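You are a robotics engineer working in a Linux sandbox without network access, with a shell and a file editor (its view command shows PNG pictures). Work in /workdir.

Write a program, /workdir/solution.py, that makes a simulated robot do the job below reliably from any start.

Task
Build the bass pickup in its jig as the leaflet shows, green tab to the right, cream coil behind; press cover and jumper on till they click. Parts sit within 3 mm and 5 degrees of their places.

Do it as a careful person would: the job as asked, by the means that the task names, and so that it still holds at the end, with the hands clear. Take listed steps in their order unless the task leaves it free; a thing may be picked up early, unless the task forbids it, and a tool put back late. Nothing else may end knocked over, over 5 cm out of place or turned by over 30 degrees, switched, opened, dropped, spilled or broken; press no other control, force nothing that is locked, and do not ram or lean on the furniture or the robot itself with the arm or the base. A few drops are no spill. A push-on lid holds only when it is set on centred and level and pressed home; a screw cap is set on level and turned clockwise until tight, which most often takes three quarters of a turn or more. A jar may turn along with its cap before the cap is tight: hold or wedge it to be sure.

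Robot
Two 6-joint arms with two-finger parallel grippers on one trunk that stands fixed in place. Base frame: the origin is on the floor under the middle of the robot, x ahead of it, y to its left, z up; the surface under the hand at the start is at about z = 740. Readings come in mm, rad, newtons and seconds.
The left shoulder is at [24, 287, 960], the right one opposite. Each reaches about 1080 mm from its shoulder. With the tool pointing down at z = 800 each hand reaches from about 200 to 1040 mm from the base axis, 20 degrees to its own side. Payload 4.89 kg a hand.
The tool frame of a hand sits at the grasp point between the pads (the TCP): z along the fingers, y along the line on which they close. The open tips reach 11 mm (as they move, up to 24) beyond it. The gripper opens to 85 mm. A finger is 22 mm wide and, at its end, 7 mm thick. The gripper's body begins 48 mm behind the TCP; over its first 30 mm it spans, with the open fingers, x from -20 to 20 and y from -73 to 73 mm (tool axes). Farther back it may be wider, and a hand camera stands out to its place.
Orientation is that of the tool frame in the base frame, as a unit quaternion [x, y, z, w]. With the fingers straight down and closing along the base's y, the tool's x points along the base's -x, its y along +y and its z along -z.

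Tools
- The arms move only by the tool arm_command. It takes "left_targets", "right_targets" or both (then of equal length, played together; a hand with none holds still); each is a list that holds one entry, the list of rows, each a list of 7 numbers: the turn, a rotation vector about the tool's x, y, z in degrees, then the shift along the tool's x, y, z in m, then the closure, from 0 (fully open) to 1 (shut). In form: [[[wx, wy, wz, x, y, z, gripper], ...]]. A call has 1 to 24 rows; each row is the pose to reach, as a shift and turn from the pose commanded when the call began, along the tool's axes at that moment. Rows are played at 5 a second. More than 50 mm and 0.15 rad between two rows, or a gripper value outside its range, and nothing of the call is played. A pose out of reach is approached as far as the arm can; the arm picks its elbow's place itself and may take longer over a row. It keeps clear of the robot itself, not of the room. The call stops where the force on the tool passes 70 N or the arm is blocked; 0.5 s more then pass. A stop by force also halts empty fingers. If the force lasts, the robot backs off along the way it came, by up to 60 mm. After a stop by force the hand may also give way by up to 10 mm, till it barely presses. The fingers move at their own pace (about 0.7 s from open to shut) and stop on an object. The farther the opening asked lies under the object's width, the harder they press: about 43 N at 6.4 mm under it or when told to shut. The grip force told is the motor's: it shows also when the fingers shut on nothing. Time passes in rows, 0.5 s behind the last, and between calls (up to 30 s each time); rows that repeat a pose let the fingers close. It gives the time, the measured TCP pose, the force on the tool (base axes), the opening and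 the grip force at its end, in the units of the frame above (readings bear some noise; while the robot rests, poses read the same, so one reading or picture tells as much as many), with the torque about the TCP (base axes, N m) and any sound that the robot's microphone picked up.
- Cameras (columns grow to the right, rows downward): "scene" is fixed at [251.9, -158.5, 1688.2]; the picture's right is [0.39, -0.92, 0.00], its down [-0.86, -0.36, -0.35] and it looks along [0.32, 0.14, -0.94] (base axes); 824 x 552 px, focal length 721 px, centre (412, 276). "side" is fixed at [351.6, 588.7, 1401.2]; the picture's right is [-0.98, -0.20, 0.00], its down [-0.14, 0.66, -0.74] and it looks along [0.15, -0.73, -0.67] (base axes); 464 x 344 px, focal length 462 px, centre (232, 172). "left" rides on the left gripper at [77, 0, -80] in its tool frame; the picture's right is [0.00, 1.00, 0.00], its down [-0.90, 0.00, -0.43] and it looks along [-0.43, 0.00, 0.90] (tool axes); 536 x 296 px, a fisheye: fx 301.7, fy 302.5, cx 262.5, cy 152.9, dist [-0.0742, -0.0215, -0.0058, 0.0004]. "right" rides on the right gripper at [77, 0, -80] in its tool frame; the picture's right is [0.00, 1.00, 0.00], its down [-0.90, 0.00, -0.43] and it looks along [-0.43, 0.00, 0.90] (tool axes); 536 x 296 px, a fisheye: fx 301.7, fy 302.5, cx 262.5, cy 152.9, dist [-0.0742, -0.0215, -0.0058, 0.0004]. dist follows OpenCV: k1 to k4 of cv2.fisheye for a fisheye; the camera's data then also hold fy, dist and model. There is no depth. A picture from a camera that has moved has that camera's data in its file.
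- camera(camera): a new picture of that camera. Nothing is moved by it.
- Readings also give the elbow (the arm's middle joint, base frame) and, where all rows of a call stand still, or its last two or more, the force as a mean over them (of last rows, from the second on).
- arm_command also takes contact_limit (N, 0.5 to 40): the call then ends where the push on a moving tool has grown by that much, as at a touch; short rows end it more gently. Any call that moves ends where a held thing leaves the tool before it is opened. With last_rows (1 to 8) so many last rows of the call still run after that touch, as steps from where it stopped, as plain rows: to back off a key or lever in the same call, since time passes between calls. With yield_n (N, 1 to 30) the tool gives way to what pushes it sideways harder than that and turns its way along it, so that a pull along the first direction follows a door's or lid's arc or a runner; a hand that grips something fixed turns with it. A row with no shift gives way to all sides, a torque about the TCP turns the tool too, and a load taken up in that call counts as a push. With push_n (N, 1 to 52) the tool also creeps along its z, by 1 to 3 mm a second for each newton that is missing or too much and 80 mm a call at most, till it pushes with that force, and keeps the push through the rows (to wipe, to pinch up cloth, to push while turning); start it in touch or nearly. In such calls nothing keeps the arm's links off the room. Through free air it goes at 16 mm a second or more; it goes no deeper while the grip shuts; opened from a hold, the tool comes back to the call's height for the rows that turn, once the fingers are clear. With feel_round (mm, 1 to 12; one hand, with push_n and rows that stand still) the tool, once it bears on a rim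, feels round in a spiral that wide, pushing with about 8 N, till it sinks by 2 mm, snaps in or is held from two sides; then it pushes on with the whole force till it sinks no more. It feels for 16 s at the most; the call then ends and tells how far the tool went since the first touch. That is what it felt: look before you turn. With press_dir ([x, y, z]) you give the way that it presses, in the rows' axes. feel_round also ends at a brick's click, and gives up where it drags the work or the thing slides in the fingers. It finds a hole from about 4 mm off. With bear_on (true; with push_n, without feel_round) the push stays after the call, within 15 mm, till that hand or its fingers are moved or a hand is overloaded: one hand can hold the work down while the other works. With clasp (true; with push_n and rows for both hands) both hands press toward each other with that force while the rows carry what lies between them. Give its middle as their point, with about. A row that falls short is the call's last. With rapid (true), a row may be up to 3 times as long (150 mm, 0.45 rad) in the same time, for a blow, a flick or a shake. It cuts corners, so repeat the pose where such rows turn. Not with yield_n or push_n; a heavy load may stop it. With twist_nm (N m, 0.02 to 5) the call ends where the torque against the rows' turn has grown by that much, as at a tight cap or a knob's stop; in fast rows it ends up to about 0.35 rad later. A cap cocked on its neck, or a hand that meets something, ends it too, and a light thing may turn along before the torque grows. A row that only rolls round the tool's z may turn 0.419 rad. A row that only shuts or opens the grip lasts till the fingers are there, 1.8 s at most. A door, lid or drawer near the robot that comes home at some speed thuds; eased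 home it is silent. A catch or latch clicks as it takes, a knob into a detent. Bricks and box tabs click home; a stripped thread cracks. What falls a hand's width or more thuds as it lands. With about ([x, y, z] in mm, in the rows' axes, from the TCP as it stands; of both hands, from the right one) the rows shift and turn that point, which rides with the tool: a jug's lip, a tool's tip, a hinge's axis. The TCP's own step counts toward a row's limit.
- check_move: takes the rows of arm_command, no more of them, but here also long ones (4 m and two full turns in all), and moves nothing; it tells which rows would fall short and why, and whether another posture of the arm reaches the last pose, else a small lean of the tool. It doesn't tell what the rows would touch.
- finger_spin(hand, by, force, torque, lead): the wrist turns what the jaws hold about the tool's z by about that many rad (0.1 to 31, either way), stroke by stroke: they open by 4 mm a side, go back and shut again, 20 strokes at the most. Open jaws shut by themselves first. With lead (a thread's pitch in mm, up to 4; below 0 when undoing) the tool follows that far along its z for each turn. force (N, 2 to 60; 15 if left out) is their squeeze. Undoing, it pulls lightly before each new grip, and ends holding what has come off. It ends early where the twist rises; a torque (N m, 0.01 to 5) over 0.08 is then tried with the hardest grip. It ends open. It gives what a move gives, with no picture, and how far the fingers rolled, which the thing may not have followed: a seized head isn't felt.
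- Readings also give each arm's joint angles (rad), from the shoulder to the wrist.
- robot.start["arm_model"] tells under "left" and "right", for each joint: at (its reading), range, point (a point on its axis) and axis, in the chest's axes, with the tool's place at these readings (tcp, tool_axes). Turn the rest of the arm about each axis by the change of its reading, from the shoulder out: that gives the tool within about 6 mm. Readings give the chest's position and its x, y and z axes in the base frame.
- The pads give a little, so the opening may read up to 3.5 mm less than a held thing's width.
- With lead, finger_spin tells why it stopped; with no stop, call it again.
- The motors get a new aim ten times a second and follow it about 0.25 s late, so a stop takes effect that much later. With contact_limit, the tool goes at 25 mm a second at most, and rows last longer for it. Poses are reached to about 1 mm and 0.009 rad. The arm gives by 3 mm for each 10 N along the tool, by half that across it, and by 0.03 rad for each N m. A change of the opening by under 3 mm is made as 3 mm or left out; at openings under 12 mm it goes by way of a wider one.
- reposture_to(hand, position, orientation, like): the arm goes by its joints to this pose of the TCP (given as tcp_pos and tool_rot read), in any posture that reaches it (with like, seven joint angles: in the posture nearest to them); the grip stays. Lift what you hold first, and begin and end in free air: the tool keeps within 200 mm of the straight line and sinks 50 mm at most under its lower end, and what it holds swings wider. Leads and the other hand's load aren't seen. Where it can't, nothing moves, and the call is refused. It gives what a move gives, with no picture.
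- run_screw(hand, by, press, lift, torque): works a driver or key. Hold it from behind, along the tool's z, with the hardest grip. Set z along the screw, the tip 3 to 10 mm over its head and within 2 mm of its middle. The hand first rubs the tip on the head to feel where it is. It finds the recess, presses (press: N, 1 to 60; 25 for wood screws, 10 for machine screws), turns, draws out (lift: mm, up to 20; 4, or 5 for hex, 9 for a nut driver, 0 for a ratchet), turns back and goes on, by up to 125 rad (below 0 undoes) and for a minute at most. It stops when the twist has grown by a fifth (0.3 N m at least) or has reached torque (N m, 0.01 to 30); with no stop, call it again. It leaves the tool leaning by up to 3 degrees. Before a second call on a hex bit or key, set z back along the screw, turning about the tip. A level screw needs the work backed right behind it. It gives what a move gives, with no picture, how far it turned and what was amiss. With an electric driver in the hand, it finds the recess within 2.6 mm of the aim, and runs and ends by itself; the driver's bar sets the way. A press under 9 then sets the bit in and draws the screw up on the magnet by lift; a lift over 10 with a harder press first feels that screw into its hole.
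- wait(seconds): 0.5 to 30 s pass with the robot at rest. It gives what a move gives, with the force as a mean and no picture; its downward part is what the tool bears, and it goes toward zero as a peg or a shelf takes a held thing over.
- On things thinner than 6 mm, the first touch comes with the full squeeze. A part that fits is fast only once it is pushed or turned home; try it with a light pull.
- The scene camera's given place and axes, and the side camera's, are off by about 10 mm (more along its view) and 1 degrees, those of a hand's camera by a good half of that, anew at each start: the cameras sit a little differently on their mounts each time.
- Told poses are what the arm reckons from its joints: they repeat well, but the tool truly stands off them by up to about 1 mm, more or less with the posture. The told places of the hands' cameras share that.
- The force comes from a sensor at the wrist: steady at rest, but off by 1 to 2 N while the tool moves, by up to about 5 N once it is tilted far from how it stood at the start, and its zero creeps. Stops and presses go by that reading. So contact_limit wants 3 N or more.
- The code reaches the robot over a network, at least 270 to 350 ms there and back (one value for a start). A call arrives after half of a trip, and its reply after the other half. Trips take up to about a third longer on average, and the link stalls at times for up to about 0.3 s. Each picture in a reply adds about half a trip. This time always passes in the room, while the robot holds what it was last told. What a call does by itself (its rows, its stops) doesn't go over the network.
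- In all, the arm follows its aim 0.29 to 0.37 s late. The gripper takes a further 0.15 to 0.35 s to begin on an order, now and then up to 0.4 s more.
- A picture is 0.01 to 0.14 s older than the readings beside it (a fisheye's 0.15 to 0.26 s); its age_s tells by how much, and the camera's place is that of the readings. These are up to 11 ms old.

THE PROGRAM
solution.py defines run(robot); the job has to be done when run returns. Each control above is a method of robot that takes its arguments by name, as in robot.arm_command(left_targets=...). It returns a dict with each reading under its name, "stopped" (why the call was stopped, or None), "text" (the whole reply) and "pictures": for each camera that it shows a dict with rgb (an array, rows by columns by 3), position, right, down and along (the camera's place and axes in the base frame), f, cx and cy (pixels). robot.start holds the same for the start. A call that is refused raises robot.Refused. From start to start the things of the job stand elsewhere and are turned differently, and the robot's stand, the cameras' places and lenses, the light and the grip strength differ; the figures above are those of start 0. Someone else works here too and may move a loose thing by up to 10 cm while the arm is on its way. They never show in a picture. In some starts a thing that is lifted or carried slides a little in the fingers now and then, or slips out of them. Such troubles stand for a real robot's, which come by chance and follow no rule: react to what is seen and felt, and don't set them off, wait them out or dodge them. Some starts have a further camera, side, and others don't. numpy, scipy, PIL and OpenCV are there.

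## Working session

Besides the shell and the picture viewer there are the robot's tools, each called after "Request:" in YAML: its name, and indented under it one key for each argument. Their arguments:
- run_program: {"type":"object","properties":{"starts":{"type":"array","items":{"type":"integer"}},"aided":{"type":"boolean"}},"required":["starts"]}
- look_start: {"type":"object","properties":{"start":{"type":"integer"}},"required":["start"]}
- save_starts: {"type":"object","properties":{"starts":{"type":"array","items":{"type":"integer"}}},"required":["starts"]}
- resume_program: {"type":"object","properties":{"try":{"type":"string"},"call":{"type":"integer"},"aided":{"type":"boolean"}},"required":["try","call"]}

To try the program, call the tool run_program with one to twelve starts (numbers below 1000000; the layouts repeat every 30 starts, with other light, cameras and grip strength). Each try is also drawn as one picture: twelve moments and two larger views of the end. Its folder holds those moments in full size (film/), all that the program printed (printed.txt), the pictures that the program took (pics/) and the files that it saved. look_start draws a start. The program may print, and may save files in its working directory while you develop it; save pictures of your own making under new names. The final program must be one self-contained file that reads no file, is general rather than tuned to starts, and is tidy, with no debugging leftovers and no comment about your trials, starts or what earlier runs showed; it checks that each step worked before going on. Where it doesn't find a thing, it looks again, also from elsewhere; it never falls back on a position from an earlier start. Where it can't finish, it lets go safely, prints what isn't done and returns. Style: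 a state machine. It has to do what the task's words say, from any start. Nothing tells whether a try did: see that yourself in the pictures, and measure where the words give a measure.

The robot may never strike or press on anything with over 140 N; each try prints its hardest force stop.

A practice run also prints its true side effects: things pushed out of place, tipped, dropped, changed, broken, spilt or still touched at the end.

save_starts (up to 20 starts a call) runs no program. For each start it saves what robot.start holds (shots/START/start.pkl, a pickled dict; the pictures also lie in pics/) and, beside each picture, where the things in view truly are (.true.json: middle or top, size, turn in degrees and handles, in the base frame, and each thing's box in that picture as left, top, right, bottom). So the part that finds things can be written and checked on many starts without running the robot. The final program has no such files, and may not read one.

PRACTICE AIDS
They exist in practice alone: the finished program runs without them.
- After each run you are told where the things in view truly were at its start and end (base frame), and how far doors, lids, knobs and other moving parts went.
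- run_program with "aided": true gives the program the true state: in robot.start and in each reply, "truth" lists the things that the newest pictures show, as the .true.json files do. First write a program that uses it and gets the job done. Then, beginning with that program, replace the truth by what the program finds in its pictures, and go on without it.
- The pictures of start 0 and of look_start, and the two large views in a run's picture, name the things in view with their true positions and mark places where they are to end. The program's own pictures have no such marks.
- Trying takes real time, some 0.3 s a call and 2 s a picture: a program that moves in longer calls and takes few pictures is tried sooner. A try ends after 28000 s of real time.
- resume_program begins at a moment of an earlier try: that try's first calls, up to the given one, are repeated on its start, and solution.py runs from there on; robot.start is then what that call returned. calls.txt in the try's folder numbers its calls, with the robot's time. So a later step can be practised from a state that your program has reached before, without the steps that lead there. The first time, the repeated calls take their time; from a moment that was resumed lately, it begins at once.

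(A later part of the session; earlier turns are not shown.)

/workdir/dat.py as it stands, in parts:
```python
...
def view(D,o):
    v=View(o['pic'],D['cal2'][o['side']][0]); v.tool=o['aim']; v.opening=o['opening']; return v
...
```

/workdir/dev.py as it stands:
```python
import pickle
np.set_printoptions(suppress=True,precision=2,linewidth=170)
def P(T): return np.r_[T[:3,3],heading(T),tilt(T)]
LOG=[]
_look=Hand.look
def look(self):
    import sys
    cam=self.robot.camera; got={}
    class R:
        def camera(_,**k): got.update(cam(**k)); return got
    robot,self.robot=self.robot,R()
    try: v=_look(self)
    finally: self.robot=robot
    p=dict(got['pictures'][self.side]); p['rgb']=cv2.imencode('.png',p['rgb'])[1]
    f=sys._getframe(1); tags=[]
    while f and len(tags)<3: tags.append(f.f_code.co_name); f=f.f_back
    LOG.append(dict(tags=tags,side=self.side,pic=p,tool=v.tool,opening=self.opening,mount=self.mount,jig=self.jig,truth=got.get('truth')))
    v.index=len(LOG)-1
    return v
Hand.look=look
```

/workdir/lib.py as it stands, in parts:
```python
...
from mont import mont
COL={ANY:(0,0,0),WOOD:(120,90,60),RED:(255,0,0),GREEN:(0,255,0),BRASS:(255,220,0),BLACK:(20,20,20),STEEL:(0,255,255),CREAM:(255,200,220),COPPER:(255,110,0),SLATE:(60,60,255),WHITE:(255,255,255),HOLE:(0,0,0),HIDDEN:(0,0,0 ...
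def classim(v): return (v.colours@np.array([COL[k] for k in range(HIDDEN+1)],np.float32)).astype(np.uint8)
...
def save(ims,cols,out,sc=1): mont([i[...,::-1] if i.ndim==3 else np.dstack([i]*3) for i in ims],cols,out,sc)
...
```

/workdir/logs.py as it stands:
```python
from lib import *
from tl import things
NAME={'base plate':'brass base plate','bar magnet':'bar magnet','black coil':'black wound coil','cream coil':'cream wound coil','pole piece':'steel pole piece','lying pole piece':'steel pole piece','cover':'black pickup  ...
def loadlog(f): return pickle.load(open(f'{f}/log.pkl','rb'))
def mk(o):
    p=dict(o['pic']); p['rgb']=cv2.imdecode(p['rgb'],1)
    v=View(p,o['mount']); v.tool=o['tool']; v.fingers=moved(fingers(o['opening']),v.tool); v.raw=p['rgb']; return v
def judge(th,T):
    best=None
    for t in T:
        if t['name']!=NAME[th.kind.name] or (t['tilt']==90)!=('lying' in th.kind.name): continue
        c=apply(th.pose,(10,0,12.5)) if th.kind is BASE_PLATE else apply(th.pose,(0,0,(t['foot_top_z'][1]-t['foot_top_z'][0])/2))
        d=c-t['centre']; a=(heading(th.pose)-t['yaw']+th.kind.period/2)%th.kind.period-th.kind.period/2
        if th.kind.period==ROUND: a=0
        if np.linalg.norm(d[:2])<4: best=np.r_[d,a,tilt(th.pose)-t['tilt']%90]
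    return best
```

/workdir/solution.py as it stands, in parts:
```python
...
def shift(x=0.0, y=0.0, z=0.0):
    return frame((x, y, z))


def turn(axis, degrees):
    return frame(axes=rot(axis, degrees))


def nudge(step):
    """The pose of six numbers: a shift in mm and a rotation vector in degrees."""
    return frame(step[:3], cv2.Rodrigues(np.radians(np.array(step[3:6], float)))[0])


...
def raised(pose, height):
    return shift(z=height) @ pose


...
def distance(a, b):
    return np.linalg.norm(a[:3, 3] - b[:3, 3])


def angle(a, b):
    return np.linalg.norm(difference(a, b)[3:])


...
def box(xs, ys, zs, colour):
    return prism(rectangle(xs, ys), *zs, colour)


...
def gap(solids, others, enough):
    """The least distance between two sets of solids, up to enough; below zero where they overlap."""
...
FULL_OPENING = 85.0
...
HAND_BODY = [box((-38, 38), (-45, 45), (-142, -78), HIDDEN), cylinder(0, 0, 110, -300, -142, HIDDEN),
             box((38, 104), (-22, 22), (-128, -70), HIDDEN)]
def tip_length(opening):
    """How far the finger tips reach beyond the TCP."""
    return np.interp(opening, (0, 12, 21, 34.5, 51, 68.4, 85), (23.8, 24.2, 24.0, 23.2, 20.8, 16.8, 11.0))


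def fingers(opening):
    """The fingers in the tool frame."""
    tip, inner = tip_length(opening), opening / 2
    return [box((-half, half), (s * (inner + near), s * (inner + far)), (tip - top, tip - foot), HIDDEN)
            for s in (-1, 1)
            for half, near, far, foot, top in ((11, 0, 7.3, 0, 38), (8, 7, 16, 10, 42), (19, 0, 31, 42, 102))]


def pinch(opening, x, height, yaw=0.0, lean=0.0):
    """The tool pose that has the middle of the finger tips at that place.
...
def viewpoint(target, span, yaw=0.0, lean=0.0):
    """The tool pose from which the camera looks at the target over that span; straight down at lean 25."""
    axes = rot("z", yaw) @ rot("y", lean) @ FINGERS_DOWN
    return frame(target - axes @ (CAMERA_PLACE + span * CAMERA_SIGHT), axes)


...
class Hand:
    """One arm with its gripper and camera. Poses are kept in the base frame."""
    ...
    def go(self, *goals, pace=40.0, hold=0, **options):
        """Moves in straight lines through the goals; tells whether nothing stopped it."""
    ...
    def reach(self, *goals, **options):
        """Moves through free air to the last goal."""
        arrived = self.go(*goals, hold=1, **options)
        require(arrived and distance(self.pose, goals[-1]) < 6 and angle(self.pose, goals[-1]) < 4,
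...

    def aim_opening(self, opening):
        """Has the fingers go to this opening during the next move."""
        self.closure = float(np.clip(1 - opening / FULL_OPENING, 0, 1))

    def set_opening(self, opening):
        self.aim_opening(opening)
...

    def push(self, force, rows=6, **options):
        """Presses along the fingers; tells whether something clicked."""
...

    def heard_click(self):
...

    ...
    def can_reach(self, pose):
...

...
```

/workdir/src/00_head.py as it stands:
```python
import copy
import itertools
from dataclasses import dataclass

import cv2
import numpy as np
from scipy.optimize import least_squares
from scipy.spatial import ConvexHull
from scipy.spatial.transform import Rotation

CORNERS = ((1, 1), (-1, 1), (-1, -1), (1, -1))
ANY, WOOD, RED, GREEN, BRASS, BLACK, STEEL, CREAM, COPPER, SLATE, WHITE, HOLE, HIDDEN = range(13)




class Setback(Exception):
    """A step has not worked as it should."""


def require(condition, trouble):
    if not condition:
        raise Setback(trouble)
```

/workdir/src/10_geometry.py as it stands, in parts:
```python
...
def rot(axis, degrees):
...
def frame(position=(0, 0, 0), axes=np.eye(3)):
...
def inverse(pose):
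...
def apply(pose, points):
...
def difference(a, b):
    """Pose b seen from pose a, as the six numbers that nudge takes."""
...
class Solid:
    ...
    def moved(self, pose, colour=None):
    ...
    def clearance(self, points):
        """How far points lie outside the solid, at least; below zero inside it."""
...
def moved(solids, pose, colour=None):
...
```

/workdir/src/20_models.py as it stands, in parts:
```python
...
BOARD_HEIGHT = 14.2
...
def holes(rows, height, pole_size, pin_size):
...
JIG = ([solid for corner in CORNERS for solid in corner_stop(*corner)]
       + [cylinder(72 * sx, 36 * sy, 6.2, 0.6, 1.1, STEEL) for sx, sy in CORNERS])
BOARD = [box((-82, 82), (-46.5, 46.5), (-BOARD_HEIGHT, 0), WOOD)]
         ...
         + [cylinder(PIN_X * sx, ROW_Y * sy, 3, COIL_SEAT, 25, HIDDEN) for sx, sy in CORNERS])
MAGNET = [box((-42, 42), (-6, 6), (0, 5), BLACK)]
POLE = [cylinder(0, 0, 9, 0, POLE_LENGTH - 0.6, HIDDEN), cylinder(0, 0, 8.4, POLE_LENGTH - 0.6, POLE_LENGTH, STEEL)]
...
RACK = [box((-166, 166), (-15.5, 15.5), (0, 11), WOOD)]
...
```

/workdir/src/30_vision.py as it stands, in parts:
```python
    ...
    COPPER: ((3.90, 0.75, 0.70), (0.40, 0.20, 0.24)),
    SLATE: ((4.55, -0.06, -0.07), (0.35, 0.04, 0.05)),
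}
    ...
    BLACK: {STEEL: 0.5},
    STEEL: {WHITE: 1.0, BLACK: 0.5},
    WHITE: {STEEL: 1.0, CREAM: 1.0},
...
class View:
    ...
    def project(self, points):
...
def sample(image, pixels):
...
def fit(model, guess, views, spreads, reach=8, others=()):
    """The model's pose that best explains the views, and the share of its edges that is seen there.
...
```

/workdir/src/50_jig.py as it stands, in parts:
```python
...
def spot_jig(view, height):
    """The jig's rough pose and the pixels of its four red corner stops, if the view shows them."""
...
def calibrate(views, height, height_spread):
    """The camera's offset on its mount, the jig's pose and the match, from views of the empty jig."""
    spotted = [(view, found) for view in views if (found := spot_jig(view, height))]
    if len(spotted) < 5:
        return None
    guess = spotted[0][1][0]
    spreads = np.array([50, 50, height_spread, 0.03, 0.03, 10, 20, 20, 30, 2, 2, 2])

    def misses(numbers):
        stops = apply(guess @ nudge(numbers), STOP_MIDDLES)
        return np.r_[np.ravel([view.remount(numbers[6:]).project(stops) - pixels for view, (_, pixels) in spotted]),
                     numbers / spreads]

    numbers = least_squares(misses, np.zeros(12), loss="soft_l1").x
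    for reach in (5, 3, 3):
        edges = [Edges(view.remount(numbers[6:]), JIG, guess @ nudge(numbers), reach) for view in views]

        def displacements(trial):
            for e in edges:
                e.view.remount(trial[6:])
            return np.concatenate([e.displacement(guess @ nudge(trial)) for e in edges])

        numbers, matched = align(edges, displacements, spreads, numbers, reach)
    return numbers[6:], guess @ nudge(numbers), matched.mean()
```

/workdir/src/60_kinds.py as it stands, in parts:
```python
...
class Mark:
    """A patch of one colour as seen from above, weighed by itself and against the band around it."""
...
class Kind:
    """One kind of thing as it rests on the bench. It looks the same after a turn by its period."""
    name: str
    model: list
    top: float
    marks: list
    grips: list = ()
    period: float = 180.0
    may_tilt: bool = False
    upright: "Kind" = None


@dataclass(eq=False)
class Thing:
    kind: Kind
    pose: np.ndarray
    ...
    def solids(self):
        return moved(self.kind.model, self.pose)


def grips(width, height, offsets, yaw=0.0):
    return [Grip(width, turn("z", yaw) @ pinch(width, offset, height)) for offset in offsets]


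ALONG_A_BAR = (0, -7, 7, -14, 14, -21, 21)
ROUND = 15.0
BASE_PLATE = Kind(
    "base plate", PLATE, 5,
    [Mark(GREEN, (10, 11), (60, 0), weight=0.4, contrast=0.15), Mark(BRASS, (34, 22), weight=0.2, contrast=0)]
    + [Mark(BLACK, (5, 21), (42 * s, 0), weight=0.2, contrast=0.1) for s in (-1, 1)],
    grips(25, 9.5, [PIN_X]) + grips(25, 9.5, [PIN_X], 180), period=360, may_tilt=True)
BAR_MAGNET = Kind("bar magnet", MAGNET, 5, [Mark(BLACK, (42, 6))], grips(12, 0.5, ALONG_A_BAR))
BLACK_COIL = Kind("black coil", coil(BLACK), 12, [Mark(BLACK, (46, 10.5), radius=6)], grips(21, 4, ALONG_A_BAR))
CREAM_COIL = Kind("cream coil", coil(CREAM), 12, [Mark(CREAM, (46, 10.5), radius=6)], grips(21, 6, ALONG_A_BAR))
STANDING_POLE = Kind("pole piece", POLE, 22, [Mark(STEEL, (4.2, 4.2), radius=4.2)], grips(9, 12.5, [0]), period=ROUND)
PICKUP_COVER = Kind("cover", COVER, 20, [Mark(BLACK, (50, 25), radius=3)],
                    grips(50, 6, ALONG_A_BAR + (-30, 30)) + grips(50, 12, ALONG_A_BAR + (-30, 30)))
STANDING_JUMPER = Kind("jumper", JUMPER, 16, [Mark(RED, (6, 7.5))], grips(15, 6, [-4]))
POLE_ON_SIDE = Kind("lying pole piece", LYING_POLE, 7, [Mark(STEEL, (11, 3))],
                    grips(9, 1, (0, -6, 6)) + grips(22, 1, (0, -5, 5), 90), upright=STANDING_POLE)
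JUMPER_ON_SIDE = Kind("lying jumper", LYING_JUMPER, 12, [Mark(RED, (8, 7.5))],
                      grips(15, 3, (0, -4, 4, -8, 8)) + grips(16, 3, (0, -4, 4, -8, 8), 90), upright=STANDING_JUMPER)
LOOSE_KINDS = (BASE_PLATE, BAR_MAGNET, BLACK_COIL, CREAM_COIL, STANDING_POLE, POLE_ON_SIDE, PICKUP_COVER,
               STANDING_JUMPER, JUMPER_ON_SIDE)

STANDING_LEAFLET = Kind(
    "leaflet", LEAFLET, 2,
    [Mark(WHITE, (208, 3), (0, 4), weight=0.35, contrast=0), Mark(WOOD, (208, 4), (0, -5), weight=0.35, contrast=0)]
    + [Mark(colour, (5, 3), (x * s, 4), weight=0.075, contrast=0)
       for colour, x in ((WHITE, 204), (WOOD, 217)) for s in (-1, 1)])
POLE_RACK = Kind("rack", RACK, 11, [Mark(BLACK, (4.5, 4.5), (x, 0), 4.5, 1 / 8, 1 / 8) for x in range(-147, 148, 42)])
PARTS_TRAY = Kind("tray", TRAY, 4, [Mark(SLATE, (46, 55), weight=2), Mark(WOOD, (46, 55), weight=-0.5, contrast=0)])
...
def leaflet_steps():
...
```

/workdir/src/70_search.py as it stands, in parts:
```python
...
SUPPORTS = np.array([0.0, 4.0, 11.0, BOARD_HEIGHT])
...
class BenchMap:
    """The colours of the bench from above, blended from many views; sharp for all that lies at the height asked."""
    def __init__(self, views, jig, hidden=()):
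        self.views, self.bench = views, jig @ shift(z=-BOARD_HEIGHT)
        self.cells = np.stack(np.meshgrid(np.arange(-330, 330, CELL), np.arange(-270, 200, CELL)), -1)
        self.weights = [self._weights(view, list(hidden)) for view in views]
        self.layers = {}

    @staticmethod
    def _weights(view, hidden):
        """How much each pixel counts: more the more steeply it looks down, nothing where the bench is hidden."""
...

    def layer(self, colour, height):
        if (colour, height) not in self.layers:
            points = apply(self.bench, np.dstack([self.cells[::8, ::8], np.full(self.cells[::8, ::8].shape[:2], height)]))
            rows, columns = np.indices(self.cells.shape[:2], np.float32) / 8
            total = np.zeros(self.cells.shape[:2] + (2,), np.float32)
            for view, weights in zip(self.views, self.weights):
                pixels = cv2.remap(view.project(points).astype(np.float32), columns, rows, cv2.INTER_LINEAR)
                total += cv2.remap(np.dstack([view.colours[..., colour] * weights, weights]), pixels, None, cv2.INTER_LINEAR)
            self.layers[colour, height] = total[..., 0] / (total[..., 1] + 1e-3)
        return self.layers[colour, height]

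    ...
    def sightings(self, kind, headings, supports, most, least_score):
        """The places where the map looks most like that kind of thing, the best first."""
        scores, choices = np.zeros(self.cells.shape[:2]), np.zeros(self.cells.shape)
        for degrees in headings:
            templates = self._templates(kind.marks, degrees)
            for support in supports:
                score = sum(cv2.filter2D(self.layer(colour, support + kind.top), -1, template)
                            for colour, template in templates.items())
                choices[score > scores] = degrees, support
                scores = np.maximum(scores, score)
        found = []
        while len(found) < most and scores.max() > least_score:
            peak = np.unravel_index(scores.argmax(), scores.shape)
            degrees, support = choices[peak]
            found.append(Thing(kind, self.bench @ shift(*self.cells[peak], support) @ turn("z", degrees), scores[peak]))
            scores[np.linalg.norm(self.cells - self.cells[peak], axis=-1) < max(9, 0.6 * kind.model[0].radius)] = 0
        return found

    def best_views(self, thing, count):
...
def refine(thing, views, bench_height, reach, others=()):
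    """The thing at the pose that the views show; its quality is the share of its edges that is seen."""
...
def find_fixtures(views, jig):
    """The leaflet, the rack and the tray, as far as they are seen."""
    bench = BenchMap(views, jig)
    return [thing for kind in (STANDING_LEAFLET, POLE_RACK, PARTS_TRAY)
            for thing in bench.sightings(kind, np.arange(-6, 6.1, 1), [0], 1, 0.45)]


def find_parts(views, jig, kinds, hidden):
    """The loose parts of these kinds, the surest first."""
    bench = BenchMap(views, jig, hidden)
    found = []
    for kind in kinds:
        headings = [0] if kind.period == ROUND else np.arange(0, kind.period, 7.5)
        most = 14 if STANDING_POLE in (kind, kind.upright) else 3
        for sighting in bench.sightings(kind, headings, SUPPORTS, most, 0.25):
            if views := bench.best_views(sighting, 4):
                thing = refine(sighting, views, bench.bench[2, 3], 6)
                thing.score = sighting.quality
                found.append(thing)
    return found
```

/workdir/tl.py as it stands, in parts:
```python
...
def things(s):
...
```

View /workdir/v/a.png

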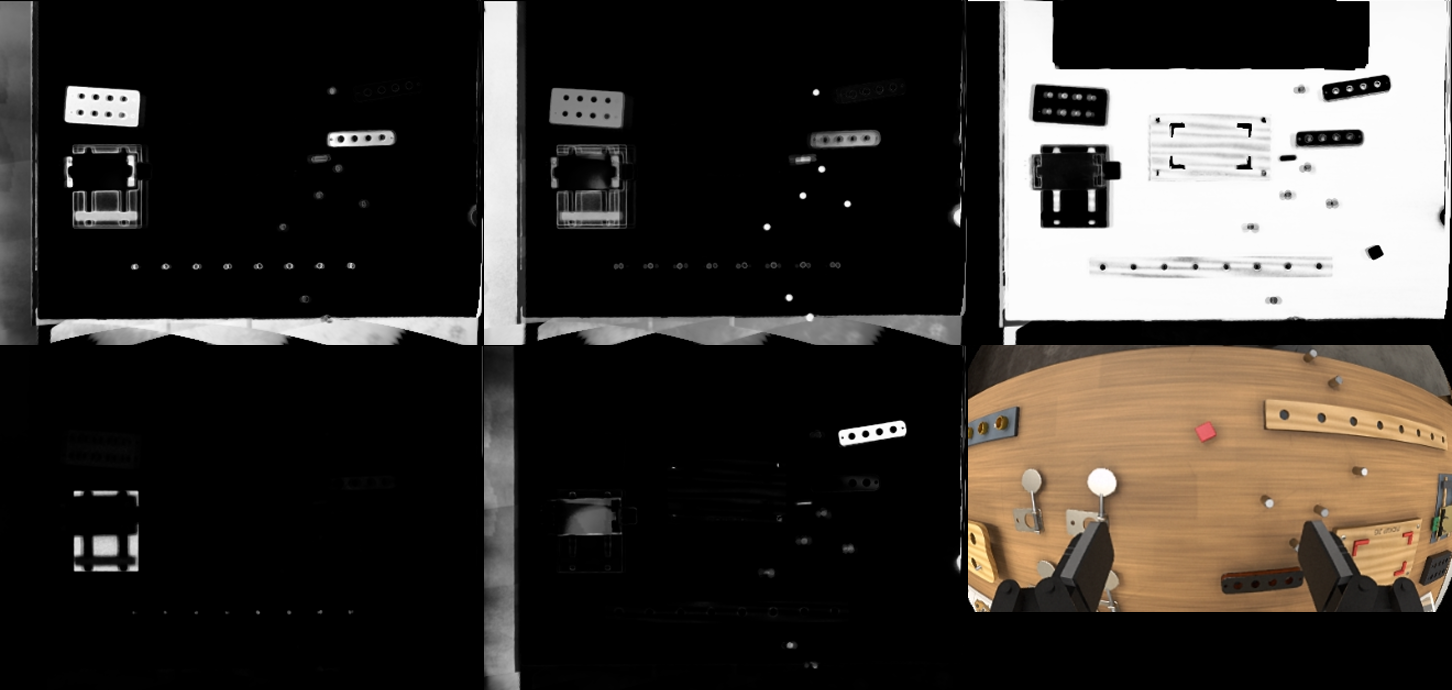

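```bash
cd /workdir && python - <<'EOF'
s=open('src/70_search.py').read()
s=s.replace('''        self.layers = {}

''','''        self.layers = {}
        self.area = self._bench_area()

''')
s=s.replace('''    def layer(self''','''    def _bench_area(self):
        """The cells within the outline of the wooden top."""
        wood = cv2.erode((self.layer(WOOD, 0) > 0.5).astype(np.uint8), np.ones((13, 13)))
        area = np.zeros_like(wood)
        if wood.any():
            cv2.fillConvexPoly(area, cv2.convexHull(cv2.findNonZero(wood)), 1)
        return cv2.dilate(area, np.ones((19, 19)))

    def layer(self''')
s=s.replace('''            points = apply(self.bench, np.dstack([self.cells[::8, ::8], np.full(self.cells[::8, ::8].shape[:2], height)]))
''','''            coarse = self.cells[::8, ::8]
            points = apply(self.bench, np.dstack([coarse, np.full(coarse.shape[:2], height)]))
''')
s=s.replace('''                total += cv2.remap(np.dstack([view.colours[..., colour] * weights, weights]), pixels, None, cv2.INTER_LINEAR)
''','''                weighted = np.dstack([view.colours[..., colour] * weights, weights])
                total += cv2.remap(weighted, pixels, None, cv2.INTER_LINEAR)
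''')
s=s.replace('''score = sum(cv2.filter2D(self.layer(colour, support + kind.top), -1, template)
                            for colour''','''score = self.area * sum(cv2.filter2D(self.layer(colour, support + kind.top), -1, template)
                                        for colour''')
s=s.replace("max(9, 0.6 * kind.model[0].radius)","max(12, 0.6 * kind.model[0].radius)")
s=s.replace("[0], 1, 0.45)]","[0], 1, 0.3)]")
a=s.index('def find_parts')
s=s[:a]+'''def find_parts(views, jig, wanted, hidden):
    """The loose parts, the surest first. wanted lists the kind of each part that is to be found."""
    bench = BenchMap(views, jig, hidden)
    candidates = []
    for kind in SOUGHT_KINDS:
        if kind.when_upright() in wanted:
            headings = [0] if kind.period == ROUND else np.arange(0, kind.period, 7.5)
            for sighting in bench.sightings(kind, headings, SUPPORTS, 6 + wanted.count(kind), 0.3):
                if seen_in := bench.best_views(sighting, 4):
                    thing = refine(sighting, seen_in, bench.bench[2, 3], 6)
                    candidates.append(Thing(kind, thing.pose, thing.quality * sighting.quality))
    found, wanted = [], list(wanted)
    for thing in sorted(candidates, key=lambda candidate: -candidate.quality):
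        if thing.quality > 0.15 and thing.kind.when_upright() in wanted and not any(map(thing.overlaps, found)):
            found.append(thing)
            wanted.remove(thing.kind.when_upright())
    return found
'''
open('src/70_search.py','w').write(s)

s=open('src/60_kinds.py').read()
s=s.replace('''    upright: "Kind" = None

''','''    upright: "Kind" = None

    def when_upright(self):
        return self.upright or self

''')
s=s.replace('''        return moved(self.kind.model, self.pose)
''','''        return moved(self.kind.model, self.pose)

    def overlaps(self, other):
        """Whether the middle of either lies within the outline of the other, seen from above."""
        return any(a.kind.model[0].clearance(np.r_[difference(a.pose, b.pose)[:2], a.kind.model[0].middle[2]]) < 3
                   for a, b in ((self, other), (other, self)))
''')
s=s.replace('''LOOSE_KINDS = (BASE_PLATE, BAR_MAGNET, BLACK_COIL, CREAM_COIL, STANDING_POLE, POLE_ON_SIDE, PICKUP_COVER,
               STANDING_JUMPER, JUMPER_ON_SIDE)''','''SOUGHT_KINDS = (BASE_PLATE, BAR_MAGNET, BLACK_COIL, CREAM_COIL, STANDING_POLE, POLE_ON_SIDE, PICKUP_COVER,
                JUMPER_ON_SIDE)''')
s=s.replace('''POLE_RACK = Kind("rack", RACK, 11, [Mark(BLACK, (4.5, 4.5), (x, 0), 4.5, 1 / 8, 1 / 8) for x in range(-147, 148, 42)])''','''POLE_RACK = Kind("rack", RACK, 11, [Mark(WOOD, (4.5, 4.5), (x, 0), 4.5, -1 / 8, -1 / 8) for x in range(-147, 148, 42)])''')
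open('src/60_kinds.py','w').write(s)
EOF
cat > t12.py <<'EOF'
from logs import *
for f in sys.argv[1:]:
    s=int(f.split('start')[1]); L=loadlog(f); S=[o for o in L if 'survey' in o['tags'] or 'scan' in o['tags']][:12]; V=[mk(o) for o in S]; J=S[0]['jig']
    t0=time.time(); F=find_fixtures(V,J)
    print('==',s,*[f'{t.kind.name} {P(inverse(J)@t.pose)[[0,1,3]].round().astype(int)} {t.quality:.2f}' for t in F])
    hidden=[x for t in F if t.kind is STANDING_LEAFLET for x in t.solids()]+moved(JIG,J)
    R=find_parts(V,J,[x.kind for x in leaflet_steps()]+[STANDING_POLE]*2,hidden); T=things(s%30)
    o=[]
    for t in R:
        e=judge(t,T); o.append(f'{t.kind.name[:5]} {t.quality:.2f}'+(f' FALSE{(inverse(J)@t.pose)[:3,3].round().astype(int)}' if e is None else f' z{e[2]:.1f}' if abs(e[2])>1.6 else ''))
    print('  ',sum(judge(t,T) is not None for t in R),', '.join(o),round(time.time()-t0))
EOF
python t12.py runs/010_start*
```

```text
== 17 leaflet [  0 116   0] 0.96 rack [   0 -163    0] 0.60 tray [-186  -54    0] 0.92
   14 pole  0.86, pole  0.85, pole  0.85, pole  0.84, pole  0.83, pole  0.83, pole  0.81, pole  0.77, lying 0.74, base  0.57, cream 0.54, cover 0.50, black 0.46, bar m 0.33, lying 0.23 FALSE[318 -96 -10] 16
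== 19 leaflet [ -6 114   1] 0.95 rack [   0 -163    0] 0.43 tray [-186  -53    0] 0.97
   14 pole  0.89, pole  0.87, pole  0.85, pole  0.85, pole  0.84, pole  0.78, cover 0.71, lying 0.69, pole  0.59, lying 0.58, cream 0.56, base  0.56, black 0.51, pole  0.30 FALSE[-243 -246    0], bar m 0.29, lying 0.19 FALSE[318 -97 -14] 15
== 25 leaflet [  0 117   0] 0.95 rack [   0 -164    0] 0.53 tray [-186  -52    0] 0.98
   14 pole  0.87, pole  0.83, pole  0.83, pole  0.78, pole  0.76, pole  0.73, pole  0.72, cover 0.68, black 0.56, base  0.54 z1.8, lying 0.53, cream 0.53, pole  0.51, bar m 0.31, lying 0.22 FALSE[318 -96 -14] 16
== 26 leaflet [ -6 105   1] 0.95 rack [   0 -164    0] 0.57 tray [-186  -53    0] 0.93
   14 pole  0.83, pole  0.75, pole  0.72, pole  0.69, lying 0.68, pole  0.67, cover 0.67, pole  0.60, cream 0.59, pole  0.59, base  0.59, lying 0.57, black 0.50, bar m 0.26, lying 0.21 FALSE[316 -98 -10] 16
== 27 leaflet [  0 115   0] 0.96 rack [   0 -163    0] 0.58 tray [-186  -54    0] 0.35
   14 pole  0.82, pole  0.81, pole  0.78, pole  0.78, pole  0.72, pole  0.67, lying 0.65, cover 0.64, base  0.61, cream 0.56, lying 0.49, black 0.47, pole  0.33, bar m 0.28, pole  0.24 FALSE[320 -97  -6] 15
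== 28 leaflet [  9 120   0] 0.95 rack [   0 -162    0] 0.56 tray [-186  -52    0] 0.97
   14 pole  0.85 z-3.7, pole  0.85, pole  0.83, pole  0.77, pole  0.77, pole  0.77, pole  0.75, pole  0.74, lying 0.68, cover 0.64, base  0.58, cream 0.54, black 0.52, bar m 0.21, pole  0.20 FALSE[320 -99  -7], pole  0.17 FALSE[318   7   3] 16
== 29 leaflet [ 30 108   1] 0.93 rack [   0 -163    0] 0.58 tray [-186  -52    0] 0.49
   14 pole  0.86, pole  0.83, pole  0.82, pole  0.82, pole  0.82, pole  0.78, pole  0.76, pole  0.70, cover 0.68, lying 0.66, cream 0.56, base  0.54, black 0.45, bar m 0.28, pole  0.25 FALSE[320 -96  -6] 16
== 4 leaflet [-15 115   1] 0.93 rack [   0 -164    0] 0.47 tray [-186  -52    0] 0.86
   13 pole  0.86, pole  0.82, pole  0.80, pole  0.78, pole  0.78, pole  0.75, pole  0.73, lying 0.70, cover 0.68, pole  0.60, cream 0.56, base  0.55, black 0.47, pole  0.29 FALSE[-224  -77  -14], lying 0.24 FALSE[318 -99 -14], bar m 0.18 FALSE[ 285 -239    2] 16
```

```bash
cd /workdir && cat > t14.py <<'EOF'
from logs import *
ims=[]
for s in (4,28,26):
    L=loadlog(f'runs/010_start{s}'); S=[o for o in L if 'survey' in o['tags']][:12]; V=[mk(o) for o in S]; J=S[0]['jig']
    t=[t for t in things(s) if t['name']=='bar magnet'][0]
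    th=Thing(BAR_MAGNET,frame([*t['centre'][:2],751],rot('z',t['yaw'])))
    B=BenchMap(V,J)
    for v in B.best_views(th,3):
        r=refine(th,[v],740,4)
        p=v.project(th.pose[:3,3]); c=lambda im: cv2.resize(cv2.getRectSubPix(np.ascontiguousarray(im),(120,60),tuple(map(float,p))),None,fx=2,fy=2,interpolation=cv2.INTER_CUBIC)
        ims+=[c(v.raw),c((255*v.colours[...,[BLACK,WOOD,SLATE]]).astype(np.uint8))]
        T=lambda *q: sample(v.tones,v.project(apply(th.pose,[[(x+q[0],q[1],q[2]) for x in range(-10,11,2)]])))[0].mean(0)
        print(s,round(r.quality,2),'mag',T(0,0,5),'mat',T(0,14,-7),T(0,-14,-7))
save(ims,6,'v/a.png')
EOF
python t14.py
```

```text
4 0.39 mag [4.47 0.03 0.02] mat [ 4.59 -0.04 -0.03] [ 4.58 -0.04 -0.03]
4 0.59 mag [4.34 0.05 0.04] mat [ 4.48 -0.03 -0.01] [ 4.49 -0.03 -0.01]
4 0.6 mag [4.39 0.03 0.01] mat [ 4.52 -0.04 -0.05] [ 4.55 -0.04 -0.05]
28 0.49 mag [4.38 0.05 0.04] mat [ 4.44 -0.02 -0.02] [4.66 0.25 0.31]
28 0.42 mag [4.46 0.03 0.  ] mat [ 4.54 -0.04 -0.05] [4.71 0.23 0.26]
28 0.54 mag [ 4.32  0.03 -0.  ] mat [ 4.38 -0.04 -0.06] [4.61 0.27 0.34]
26 0.51 mag [4.39 0.05 0.03] mat [ 4.44 -0.02 -0.02] [4.65 0.25 0.31]
26 0.56 mag [4.47 0.03 0.01] mat [ 4.51 -0.04 -0.04] [4.7  0.23 0.27]
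26 0.63 mag [4.3  0.04 0.01] mat [ 4.42 -0.05 -0.04] [4.6  0.27 0.33]
```

View /workdir/v/a.png

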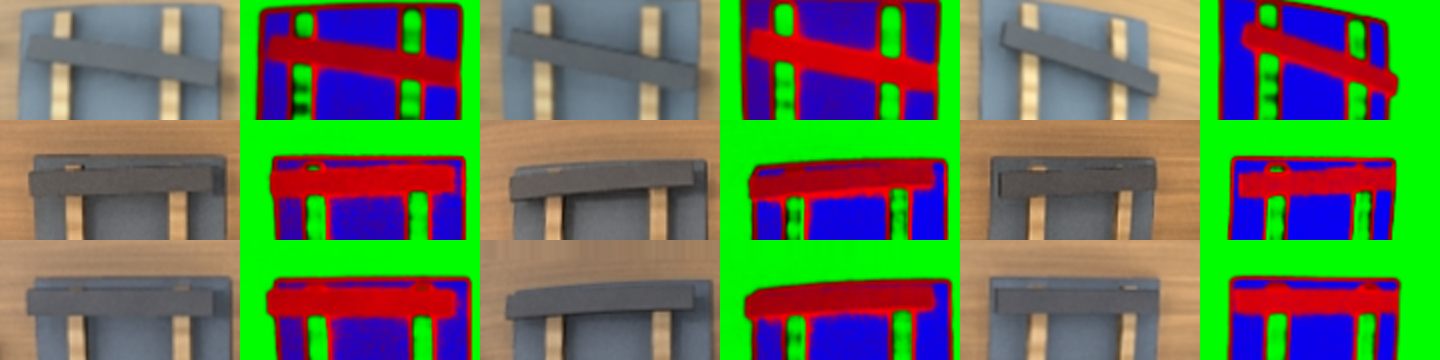

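```bash
cd /workdir && python - <<'EOF'
s=open('src/00_head.py').read()
s=s.replace("BLACK, STEEL, CREAM, COPPER, SLATE, WHITE, HOLE, HIDDEN = range(13)","BLACK, GREY, STEEL, CREAM, COPPER, SLATE, WHITE, HOLE, HIDDEN = range(14)")
open('src/00_head.py','w').write(s)
s=open('src/30_vision.py').read()
s=s.replace("SLATE: ((4.55, -0.06, -0.07), (0.35, 0.04, 0.05))","SLATE: ((4.52, -0.045, -0.045), (0.33, 0.035, 0.045))")
s=s.replace("    STEEL: {WHITE: 1.0","    GREY: {BLACK: 1.0, STEEL: 1.0},\n    STEEL: {WHITE: 1.0")
open('src/30_vision.py','w').write(s)
s=open('src/20_models.py').read()
s=s.replace("(0, 5), BLACK)]","(0, 5), GREY)]")
open('src/20_models.py','w').write(s)
s=open('src/60_kinds.py').read()
s=s.replace("[Mark(BLACK, (42, 6))]","[Mark(GREY, (42, 6))]")
open('src/60_kinds.py','w').write(s)
s=open('src/70_search.py').read()
s=s.replace("key=lambda candidate: -candidate.quality","key=lambda c: (c.kind.when_upright() is STANDING_POLE, -c.quality)")
s=s.replace('"""The loose parts, the surest first.','"""The loose parts, with the poles last and the surest first.')
open('src/70_search.py','w').write(s)
s=open('lib.py').read()
s=s.replace("STEEL:(0,255,255)","GREY:(0,0,0),STEEL:(0,255,255)")
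open('lib.py','w').write(s)
EOF
python t12.py runs/010_start{4,28,26,17,29} | grep -v == | grep -o -E "^ +[0-9]+|bar m[^,]*" | paste - -
cat > src/80_job.py <<'EOF'


# ---------------------------------------------------------------- the jumper's holes

def hole_contrast(view, pose):
    """How much darker the lying jumper's +x face is where its two holes would be."""
    across, up = np.meshgrid(np.arange(-7, 7.01, 0.25), np.arange(2, 10.01, 0.25))
    face = np.log(sample(view.rgb[..., 0], view.project(apply(pose, np.dstack([across * 0 + 8, across, up])))) + 12)
    dips = cv2.GaussianBlur(face, (0, 0), 7) - cv2.GaussianBlur(face, (0, 0), 2.5)
    return max(dips[row, column - 12] + dips[row, column + 12] for row in range(11, 22) for column in range(25, 32)) / 2


# ---------------------------------------------------------------- the job

PICK_LEAN = 55.0
SPARE_OPENING = 7.0
MOST_SETBACKS = 30


def hand_solids(opening, tool):
    return moved(fingers(opening) + HAND_BODY, tool)


def leaning_grasp(kind):
    """How a lying part is stood on its +x end: the width, the tool's poses before and after, and its hold."""
    half_length, width = kind.upright.top / 2, kind.upright.grips[0].width
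    before = pinch(width, half_length - 8.4, 9.7, 180, PICK_LEAN)
    thickness = 2 * kind.upright.model[0].rings[0][:, 0].max()
    hold = inverse(before) @ shift(half_length, 0, thickness / 2) @ turn("y", -90)
    return width, before, inverse(hold), hold


def face_viewpoint(pose):
    """The tool pose for a close, low look at the lying jumper's +x face."""
    return pose @ raised(viewpoint(np.array([8, 0, 6.0]), 65, 180, PICK_LEAN - 90), 24)


class Job:
    """The state machine. Each state is a method that returns the next state."""

    def __init__(self, robot):
        self.hands = [Hand(robot, side) for side in ("left", "right")]
        self.hand = None
        self.steps, self.built = leaflet_steps(), []
        self.stack = np.eye(4)
        self.bench_height = robot.start["chest position"][2] - 220.0
        self.fixtures, self.loose, self.blocked = [], [], []
        self.part = self.grip = self.hold = None
        self.surveys = self.setbacks = 0

    # ---- what is where

    def assembly(self, steps=None):
        return [solid for step in (self.built if steps is None else steps)
                for solid in moved(step.kind.model, step.seat)]

    def obstacles(self):
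        """All that the hand has to keep off, but for the part in work."""
        jig = self.hand.jig
        things = [thing for thing in self.fixtures + self.loose if thing is not self.part]
        beyond_the_bench = box((-600, -325), (-300, 300), (-15, 90), HIDDEN)
        return ([solid for thing in things for solid in thing.solids()] + moved(JIG + BOARD + [beyond_the_bench], jig)
                + moved(self.assembly(), jig @ self.stack))

    def clear_spot(self, solids):
        """A pose on the bench in front of the jig around which there is room for these solids."""
        bench, obstacles = self.hand.jig @ shift(z=-BOARD_HEIGHT), self.obstacles()
        places = sorted(itertools.product(range(-100, 221, 20), (-115, -100, -85)),
                        key=lambda place: np.hypot(place[0], place[1] + 100))
        best, most = None, -np.inf
        for place in places:
            room = gap(moved(solids, bench @ shift(*place)), obstacles, 6)
            if room > most:
                best, most = bench @ shift(*place), room
            if most >= 6:
                break
        return best

    # ---- moving

    def use(self, hand):
        if self.hand not in (None, hand):
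            self.travel(self.hand.rest)
        self.hand = hand

    def travel(self, goal):
        farthest = self.hand.jig[0, 3] + 45 if self.hand.jig is not None else np.inf
        self.hand.travel(goal, self.bench_height + 95, farthest)

    def holding(self):
        return self.hold is not None and self.hand.opening > 5

    def close_on(self, width, tool):
        """Comes down along the fingers onto the tool pose, and grips."""
        hand = self.hand
        hand.go(tool @ shift(z=-20), tool, pace=4, contact_limit=6)
        if distance(hand.pose, tool) > 2.5:
            self.blocked.append(tool)
            raise Setback(f"the fingers met something on their way to the {self.part.kind.name}")
        hand.set_opening(0)
        require(abs(hand.opening - width) < 2.5, f"the fingers did not get the {self.part.kind.name}")

    def let_go(self, lift):
        hand = self.hand
        hand.set_opening(hand.opening + 6)
        self.hold = None
        hand.reach(hand.aim @ shift(z=-lift), pace=15)

    def put_down(self, pose):
        """Sets the held part on the bench at that pose."""
        tool = pose @ inverse(self.hold)
        self.travel(raised(tool, 14))
        require(self.holding(), f"the {self.part.kind.name} slipped out")
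        self.hand.go(raised(tool, -2), pace=2, contact_limit=4)
        self.let_go(30)
        self.part.pose = pose

    # ---- states: getting ready

    def start(self):
        for hand in self.hands:
            hand.reach(hand.rest)
        return self.calibrate

    def calibrate(self):
        """Measures a camera's place on its hand by the empty jig, and the jig's height by touch."""
        self.use(next(hand for hand in self.hands if hand.jig is None))
        hand, height = self.hand, self.bench_height + BOARD_HEIGHT
        hand.aim_opening(FULL_OPENING)
        for place in ((620, 30), (520, 30), (620, 170), (620, -110), (720, 30)):
            self.travel(viewpoint(np.array([*place, height]), 330))
            if spotted := spot_jig(hand.look(), height):
                break
        require(spotted, "the jig is not in view")
        views = []
        for yaw, offset, span in ((90, 20, 190), (90, -10, 270), (0, -30, 200), (0, 30, 190), (-90, 20, 190),
                                  (-90, -10, 270)):
            yaw = yaw * hand.sign + self.setbacks % 3 * 7
            self.travel(viewpoint(spotted[0][:3, 3] + rot("z", yaw) @ (offset, 0, 0), span, yaw))
            views.append(hand.look())
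        hand.mount, jig = calibrate(views, height, 3)
        hand.aim_opening(17)
        touch = frame(jig[:3, 3]) @ pinch(17, 0, 0, -90 * hand.sign)
        hand.reach(raised(touch, 12))
        require(not hand.go(raised(touch, -8), pace=1.5, contact_limit=4), "the jig's board was not felt")
        height = hand.pose[2, 3] - tip_length(hand.opening)
        hand.reach(raised(touch, 30))
        require(abs(height - jig[2, 3]) < 6, "something lies on the jig")
        hand.mount, hand.jig = calibrate(views, height, 0.02)
        self.bench_height = height - BOARD_HEIGHT
        return self.calibrate if any(hand.jig is None for hand in self.hands) else self.survey

    def survey(self):
        """Looks over the whole bench, each time from other places, and lists what lies there."""
        views, aside = [], ((0, 0), (30, 30), (-30, -20))[self.surveys % 3]
        for hand in sorted(self.hands, key=lambda other: other is not self.hand):
            self.use(hand)
            hand.aim_opening(FULL_OPENING)
            for x, y in ((75, 0), (225, 0), (225, -100), (75, -100), (75, -200), (225, -200)):
                self.travel(viewpoint(apply(hand.jig, (aside[0] - x * hand.sign, aside[1] + y, 256)), 0, 0, 5))
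                views.append(hand.look())
        self.surveys += 1
        jig = self.hand.jig
        self.fixtures = self.fixtures or find_fixtures(views, jig)
        hidden = [solid for thing in self.fixtures if thing.kind is STANDING_LEAFLET for solid in thing.solids()]
        hidden += moved(JIG, jig) + moved(self.assembly(), jig @ self.stack)
        self.loose = find_parts(views, jig, [step.kind for step in self.steps], hidden)
        return self.choose

    # ---- states: fetching a part

    def choose(self):
        """Picks the part for the next step, and the hand for it."""
        if not self.steps:
            return self.finish
        kind = self.steps[0].kind
        parts = [thing for thing in self.loose if thing.kind.when_upright() is kind]
        require(parts, f"no {kind.name} is in view")

        def near_hand(thing):
            return self.hands[0 if thing.pose[1, 3] > 0 else 1]

        parts.sort(key=lambda thing: (thing.kind is not kind, near_hand(thing) is not self.hand))
        for least_room in (2, 0):
            for self.part in parts:
                if self.plan_grip(near_hand(self.part)) > least_room:
                    self.use(near_hand(self.part))
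                    return self.approach
        raise Setback(f"there is no room to grip the {kind.name}")

    def plan_grip(self, hand, keep_roll=None):
        """Chooses the grip that has the most room around it, and tells that room."""
        part = self.part
        obstacles = [solid for solid in self.obstacles() if solid.clearance(part.pose[:3, 3]) < 200]
        best, room_of_best, most = None, -np.inf, -np.inf
        for degrees, (rank, grip) in itertools.product(np.arange(0, 360, part.kind.period), enumerate(part.kind.grips)):
            pose = part.pose @ turn("z", degrees)
            tool = pose @ grip.tool
            if hand.can_reach(tool) and not any(distance(tool, b) < 4 and angle(tool, b) < 20 for b in self.blocked):
                room = gap(hand_solids(grip.width + SPARE_OPENING, tool), obstacles, 5)
                roll = hand.roll(tool) - (-90 * hand.sign if keep_roll is None else keep_roll)
                merit = room - 0.1 * rank - abs(roll) / (300 if keep_roll is None else 30)
                if merit > most:
                    best, room_of_best, most = (pose, grip), room, merit
        if best:
            part.pose, self.grip = best
        return room_of_best

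    def look_closely(self, tool):
        """Finds the part anew from over its grip and from aside of that."""
        hand, part, obstacles = self.hand, self.part, self.obstacles()
        hover = raised(tool, max(30, self.bench_height + 72 - tool[2, 3]))
        aside = max((raised(hover, 35) @ shift(*way) for way in ((-50, 0), (-20, 45), (-20, -45), (20, 0))),
                    key=lambda pose: gap(hand_solids(hand.opening, pose), obstacles, 10))
        self.travel(aside)
        views = [hand.look()]
        hand.reach(hover)
        views.append(hand.look())
        guesses = [part]
        if part.kind.when_upright() is STANDING_JUMPER:
            guesses = [Thing(kind, part.pose @ turn("z", degrees))
                       for kind in (JUMPER_ON_SIDE, STANDING_JUMPER) for degrees in (0, 90)]
        found = max((refine(guess, views, hand.jig[2, 3] - BOARD_HEIGHT, 9) for guess in guesses),
                    key=lambda thing: thing.quality)
        require(found.quality > 0.35, f"the {part.kind.name} is no longer at its place")
        part.kind, part.pose = found.kind, found.pose

    def approach(self):
        self.hand.aim_opening(self.grip.width + 14)
        self.look_closely(self.part.pose @ self.grip.tool)
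        require(self.plan_grip(self.hand, self.hand.roll(self.hand.aim)) > -0.5,
                f"there is no room to grip the {self.part.kind.name}")
        return self.grasp

    def grasp(self):
        hand, tool = self.hand, self.part.pose @ self.grip.tool
        hand.aim_opening(self.grip.width + SPARE_OPENING)
        over = raised(tool, hand.aim[2, 3] - tool[2, 3])
        if angle(over, hand.aim) > 25:
            self.travel(over)
        hand.reach(over)
        self.close_on(self.grip.width, tool)
        x, _, z = difference(hand.pose, tool)[:3]
        self.hold = shift(x, 0, z) @ inverse(self.grip.tool)
        return self.lay_down if self.part.kind.upright else self.insert

    # ---- states: standing a lying part up

    def lay_down(self):
        """Lays the part on a clear spot, pointing to the left or the right."""
        hand, kind = self.hand, self.part.kind
        width, before, after, _ = leaning_grasp(kind)
        needs = hand_solids(width + SPARE_OPENING, before) + hand_solids(width + SPARE_OPENING, after)
        spot = self.clear_spot(needs + moved(needs, turn("z", 180)))
        self.put_down(min((spot, spot @ turn("z", 180)), key=lambda pose: abs(hand.roll(pose @ inverse(self.hold)))))
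        self.part.pose = spot @ turn("z", 90 - 90 * hand.sign)
        return self.find_holes if kind is JUMPER_ON_SIDE else self.stand_up

    def find_holes(self):
        """Looks at both ends of the lying jumper for the one with the holes."""
        hand, part = self.hand, self.part
        hand.aim_opening(FULL_OPENING)
        views = []
        for degrees in (0, 180):
            self.travel(face_viewpoint(part.pose @ turn("z", degrees)))
            views.append(hand.look())
        found = refine(part, views, hand.jig[2, 3] - BOARD_HEIGHT, 12)
        require(found.quality > 0.35, "the jumper is no longer at its place")
        ends = [found.pose, found.pose @ turn("z", 180)]
        contrasts = [hole_contrast(view, end) for view, end in zip(views, ends)]
        print("holes", contrasts)
        part.pose = ends[np.argmax(contrasts)]
        return self.stand_up

    def stand_up(self):
        """Grips the lying part with the hand leaning one way, and leans it the other way to stand the part up."""
        hand, part = self.hand, self.part
        width, before, _, hold = leaning_grasp(part.kind)
        hand.aim_opening(width + 14)
        self.travel(raised(part.pose @ before, 30))
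        view = hand.look()
        part.pose, match = fit(part.kind.model, part.pose, [view], (4, 4, 0.1, 0.02, 0.02, 8), 12)
        require(match > 0.3, f"the {part.kind.name} is no longer at its place")
        hand.reach(part.pose @ before @ shift(z=-30))
        self.close_on(width, part.pose @ before)
        self.hold, part.kind = hold, part.kind.upright
        tool = part.pose @ inverse(hold)
        hand.reach(raised(hand.aim, 25), raised(tool, 25), raised(tool, 10))
        require(self.holding(), f"the {part.kind.name} slipped out")
        hand.go(raised(tool, -3), pace=1.5, contact_limit=4)
        self.let_go(35)
        return self.choose

    # ---- states: fitting a part

    def check_hold(self, view):
        """Measures how the part sits in the fingers."""
        kind, guess = self.part.kind, view.tool @ self.hold
        require(self.holding(), f"the {kind.name} slipped out")
        spin = 0.01 if kind.period == ROUND else 0.5
        firm = fit(kind.model, guess, [view], (1.5, 0.4, 0.2, 0.3, 0.2, spin), 5)
        slid = fit(kind.model, guess, [view], (4, 0.4, 4, 1, 5, spin), 14)
        print("hold", difference(guess, firm[0]), firm[1], difference(guess, slid[0]), slid[1])
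        pose, match = slid if slid[1] > firm[1] + 0.1 else firm
        require(match > 0.3, f"the {kind.name} has shifted in the fingers")
        self.hold = inverse(view.tool) @ pose

    def measure_stack(self, view, guides, hidden):
        """The plate's pose as these fitted parts show it."""
        jig = self.hand.jig
        hidden = hidden + moved(self.assembly([step for step in self.built if step not in guides]), jig @ self.stack)
        if guides:
            pose, match = fit(self.assembly(guides), jig @ self.stack, [view], (0.6, 0.6, 0.1, 0.02, 0.02, 0.4), 4,
                              hidden + moved(JIG, jig))
        else:
            pose, match = fit(JIG, jig, [view], (0.6, 0.6, 0.1, 0.02, 0.02, 0.3), 4, hidden)
        print("stack", difference(jig @ self.stack, pose), match)
        return pose if match > 0.3 else jig @ self.stack

    def insert(self):
        """Carries the part over its seat, lines it up by sight and lowers it by feel."""
        hand, step, model = self.hand, self.steps[0], self.part.kind.model
        around = moved(self.assembly() + JIG, hand.jig)

        def merit(seat):
            tool = raised(hand.jig @ seat @ inverse(self.hold), step.release)
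            return gap(hand_solids(self.grip.width + 6, tool), around, 1.5), -abs(hand.roll(tool))

        seat = max([step.seat] + [step.seat @ turn("z", 180)] * (step.kind.period < 360), key=merit)
        self.travel(raised(hand.jig @ self.stack @ seat @ inverse(self.hold), step.entry + 20))
        self.check_hold(hand.look())
        hand.reach(raised(hand.jig @ self.stack @ seat @ inverse(self.hold), step.entry + 6))
        view = hand.look()
        self.check_hold(view)
        stack = self.measure_stack(view, [step.guide] if step.guide else self.built,
                                   moved(model, view.tool @ self.hold, HIDDEN))
        tool = stack @ seat @ inverse(self.hold)

        def height():
            return hand.pose[2, 3] - tool[2, 3]

        hand.reach(raised(tool, step.entry + 3))
        hand.go(raised(tool, step.release or -1.5), pace=2, contact_limit=10)
        print("down", height(), hand.force, hand.reply["stopped"], hand.heard_click())
        if height() > step.release + 2.5:
            hand.push(10, feel_round=3)
            print("felt", height(), difference(tool, hand.pose), hand.reply["text"].split("\n")[0], hand.heard_click())
        require(height() < step.release + 3.5, f"the {step.kind.name} does not go onto its seat")
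        self.let_go(step.kind.top + 4)
        return self.press

    def press(self):
        """Presses the part home with the finger tips, and feels that it is at its height."""
        hand, step = self.hand, self.steps[0]
        seat = hand.jig @ self.stack @ step.seat
        tool = min((seat @ turn("z", degrees) @ step.press.tool for degrees in (0, 180)),
                   key=lambda pose: angle(pose, hand.aim))
        hand.set_opening(step.press.width)
        hand.reach(raised(tool, hand.aim[2, 3] - tool[2, 3]))
        hand.go(raised(tool, -3), pace=2, contact_limit=5)
        print("touch", hand.pose[2, 3] - tool[2, 3], hand.heard_click())
        clicked = hand.heard_click()
        for force in (15, 25, 35, 45, 52) * step.clicks:
            clicked = hand.push(force)
            print("push", force, hand.pose[2, 3] - tool[2, 3], hand.force, clicked)
            if clicked:
                print(hand.reply["text"])
                break
        height = hand.pose[2, 3] - tool[2, 3]
        hand.aim_opening(40)
        hand.reach(raised(tool, 8))
        hand.reach(raised(tool, 45))
        view = hand.look()
        self.built.append(self.steps.pop(0))
        self.loose.remove(self.part)
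        self.stack = inverse(hand.jig) @ self.measure_stack(view, self.built, [])
        return self.choose

    # ---- states: the end, and setbacks

    def finish(self):
        self.use(None)
        print("The pickup is built.")

    def recover(self):
        """Gets the hand free and clear; a part that it still holds is set down."""
        hand = self.hand
        hand.go(hand.aim @ shift(z=-30), pace=15)
        if self.holding():
            needs = moved(self.part.kind.model, np.eye(4)) + hand_solids(hand.opening + 6, inverse(self.hold))
            spot = self.clear_spot(needs + moved(needs, turn("z", 180)))
            self.put_down(min((spot, spot @ turn("z", 180)), key=lambda pose: abs(hand.roll(pose @ inverse(self.hold)))))
        self.hold = None
        return self.survey if all(hand.jig is not None for hand in self.hands) else self.calibrate


def run(robot):
    job = Job(robot)
    state = job.start
    while state:
        try:
            print("--", state.__name__, job.part and job.part.kind.name)
            state = state()
        except Setback as setback:
            print("Setback:", setback)
            job.setbacks += 1
            state = job.recover if job.setbacks < 4 else None
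EOF
python - <<'EOF'
s=open('/workdir/src/50_jig.py').read()
s=s.replace('''    if len(spotted) < 5:
        return None
''','''    require(len(spotted) >= 5, "the jig's corner stops are not all in view")
''')
s=s.replace('''    return numbers[6:], guess @ nudge(numbers), matched.mean()''','''    require(matched.mean() > 0.5, "the views of the jig do not agree")
    return numbers[6:], guess @ nudge(numbers)''')
s=s.replace("The camera's offset on its mount, the jig's pose and the match, from","The camera's offset on its mount and the jig's pose, from")
open('/workdir/src/50_jig.py','w').write(s)
s=open('/workdir/dev.py').read()
s+='''
_run=run
def run(robot):
    import builtins,io,traceback
    out=io.StringIO(); pr=builtins.print
    def p(*a): pr(*[f'{x:.2f}' if isinstance(x,(float,np.floating)) else x for x in a],file=out)
    globals()['print']=p
    try: _run(robot)
    except Exception: out.write(traceback.format_exc())
    finally:
        pickle.dump(LOG,open('log.pkl','wb')); open('dev.txt','w').write(out.getvalue())
        pr('\\n'.join([l[:150] for l in out.getvalue().split('\\n') if l.startswith(('Setback','The ','Not ','Trace')) or 'Error' in l][-8:]))
'''
open('/workdir/dev.py','w').write(s)
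EOF
cat > mk.sh <<'EOF'
cd /workdir && cat src/*.py dev.py > solution.py && python -c "import solution"
EOF
sh mk.sh
```

```text
   14	bar m 0.36
   14	bar m 0.28
   14	bar m 0.38 z6.5
   14	bar m 0.39
   14	bar m 0.34
```

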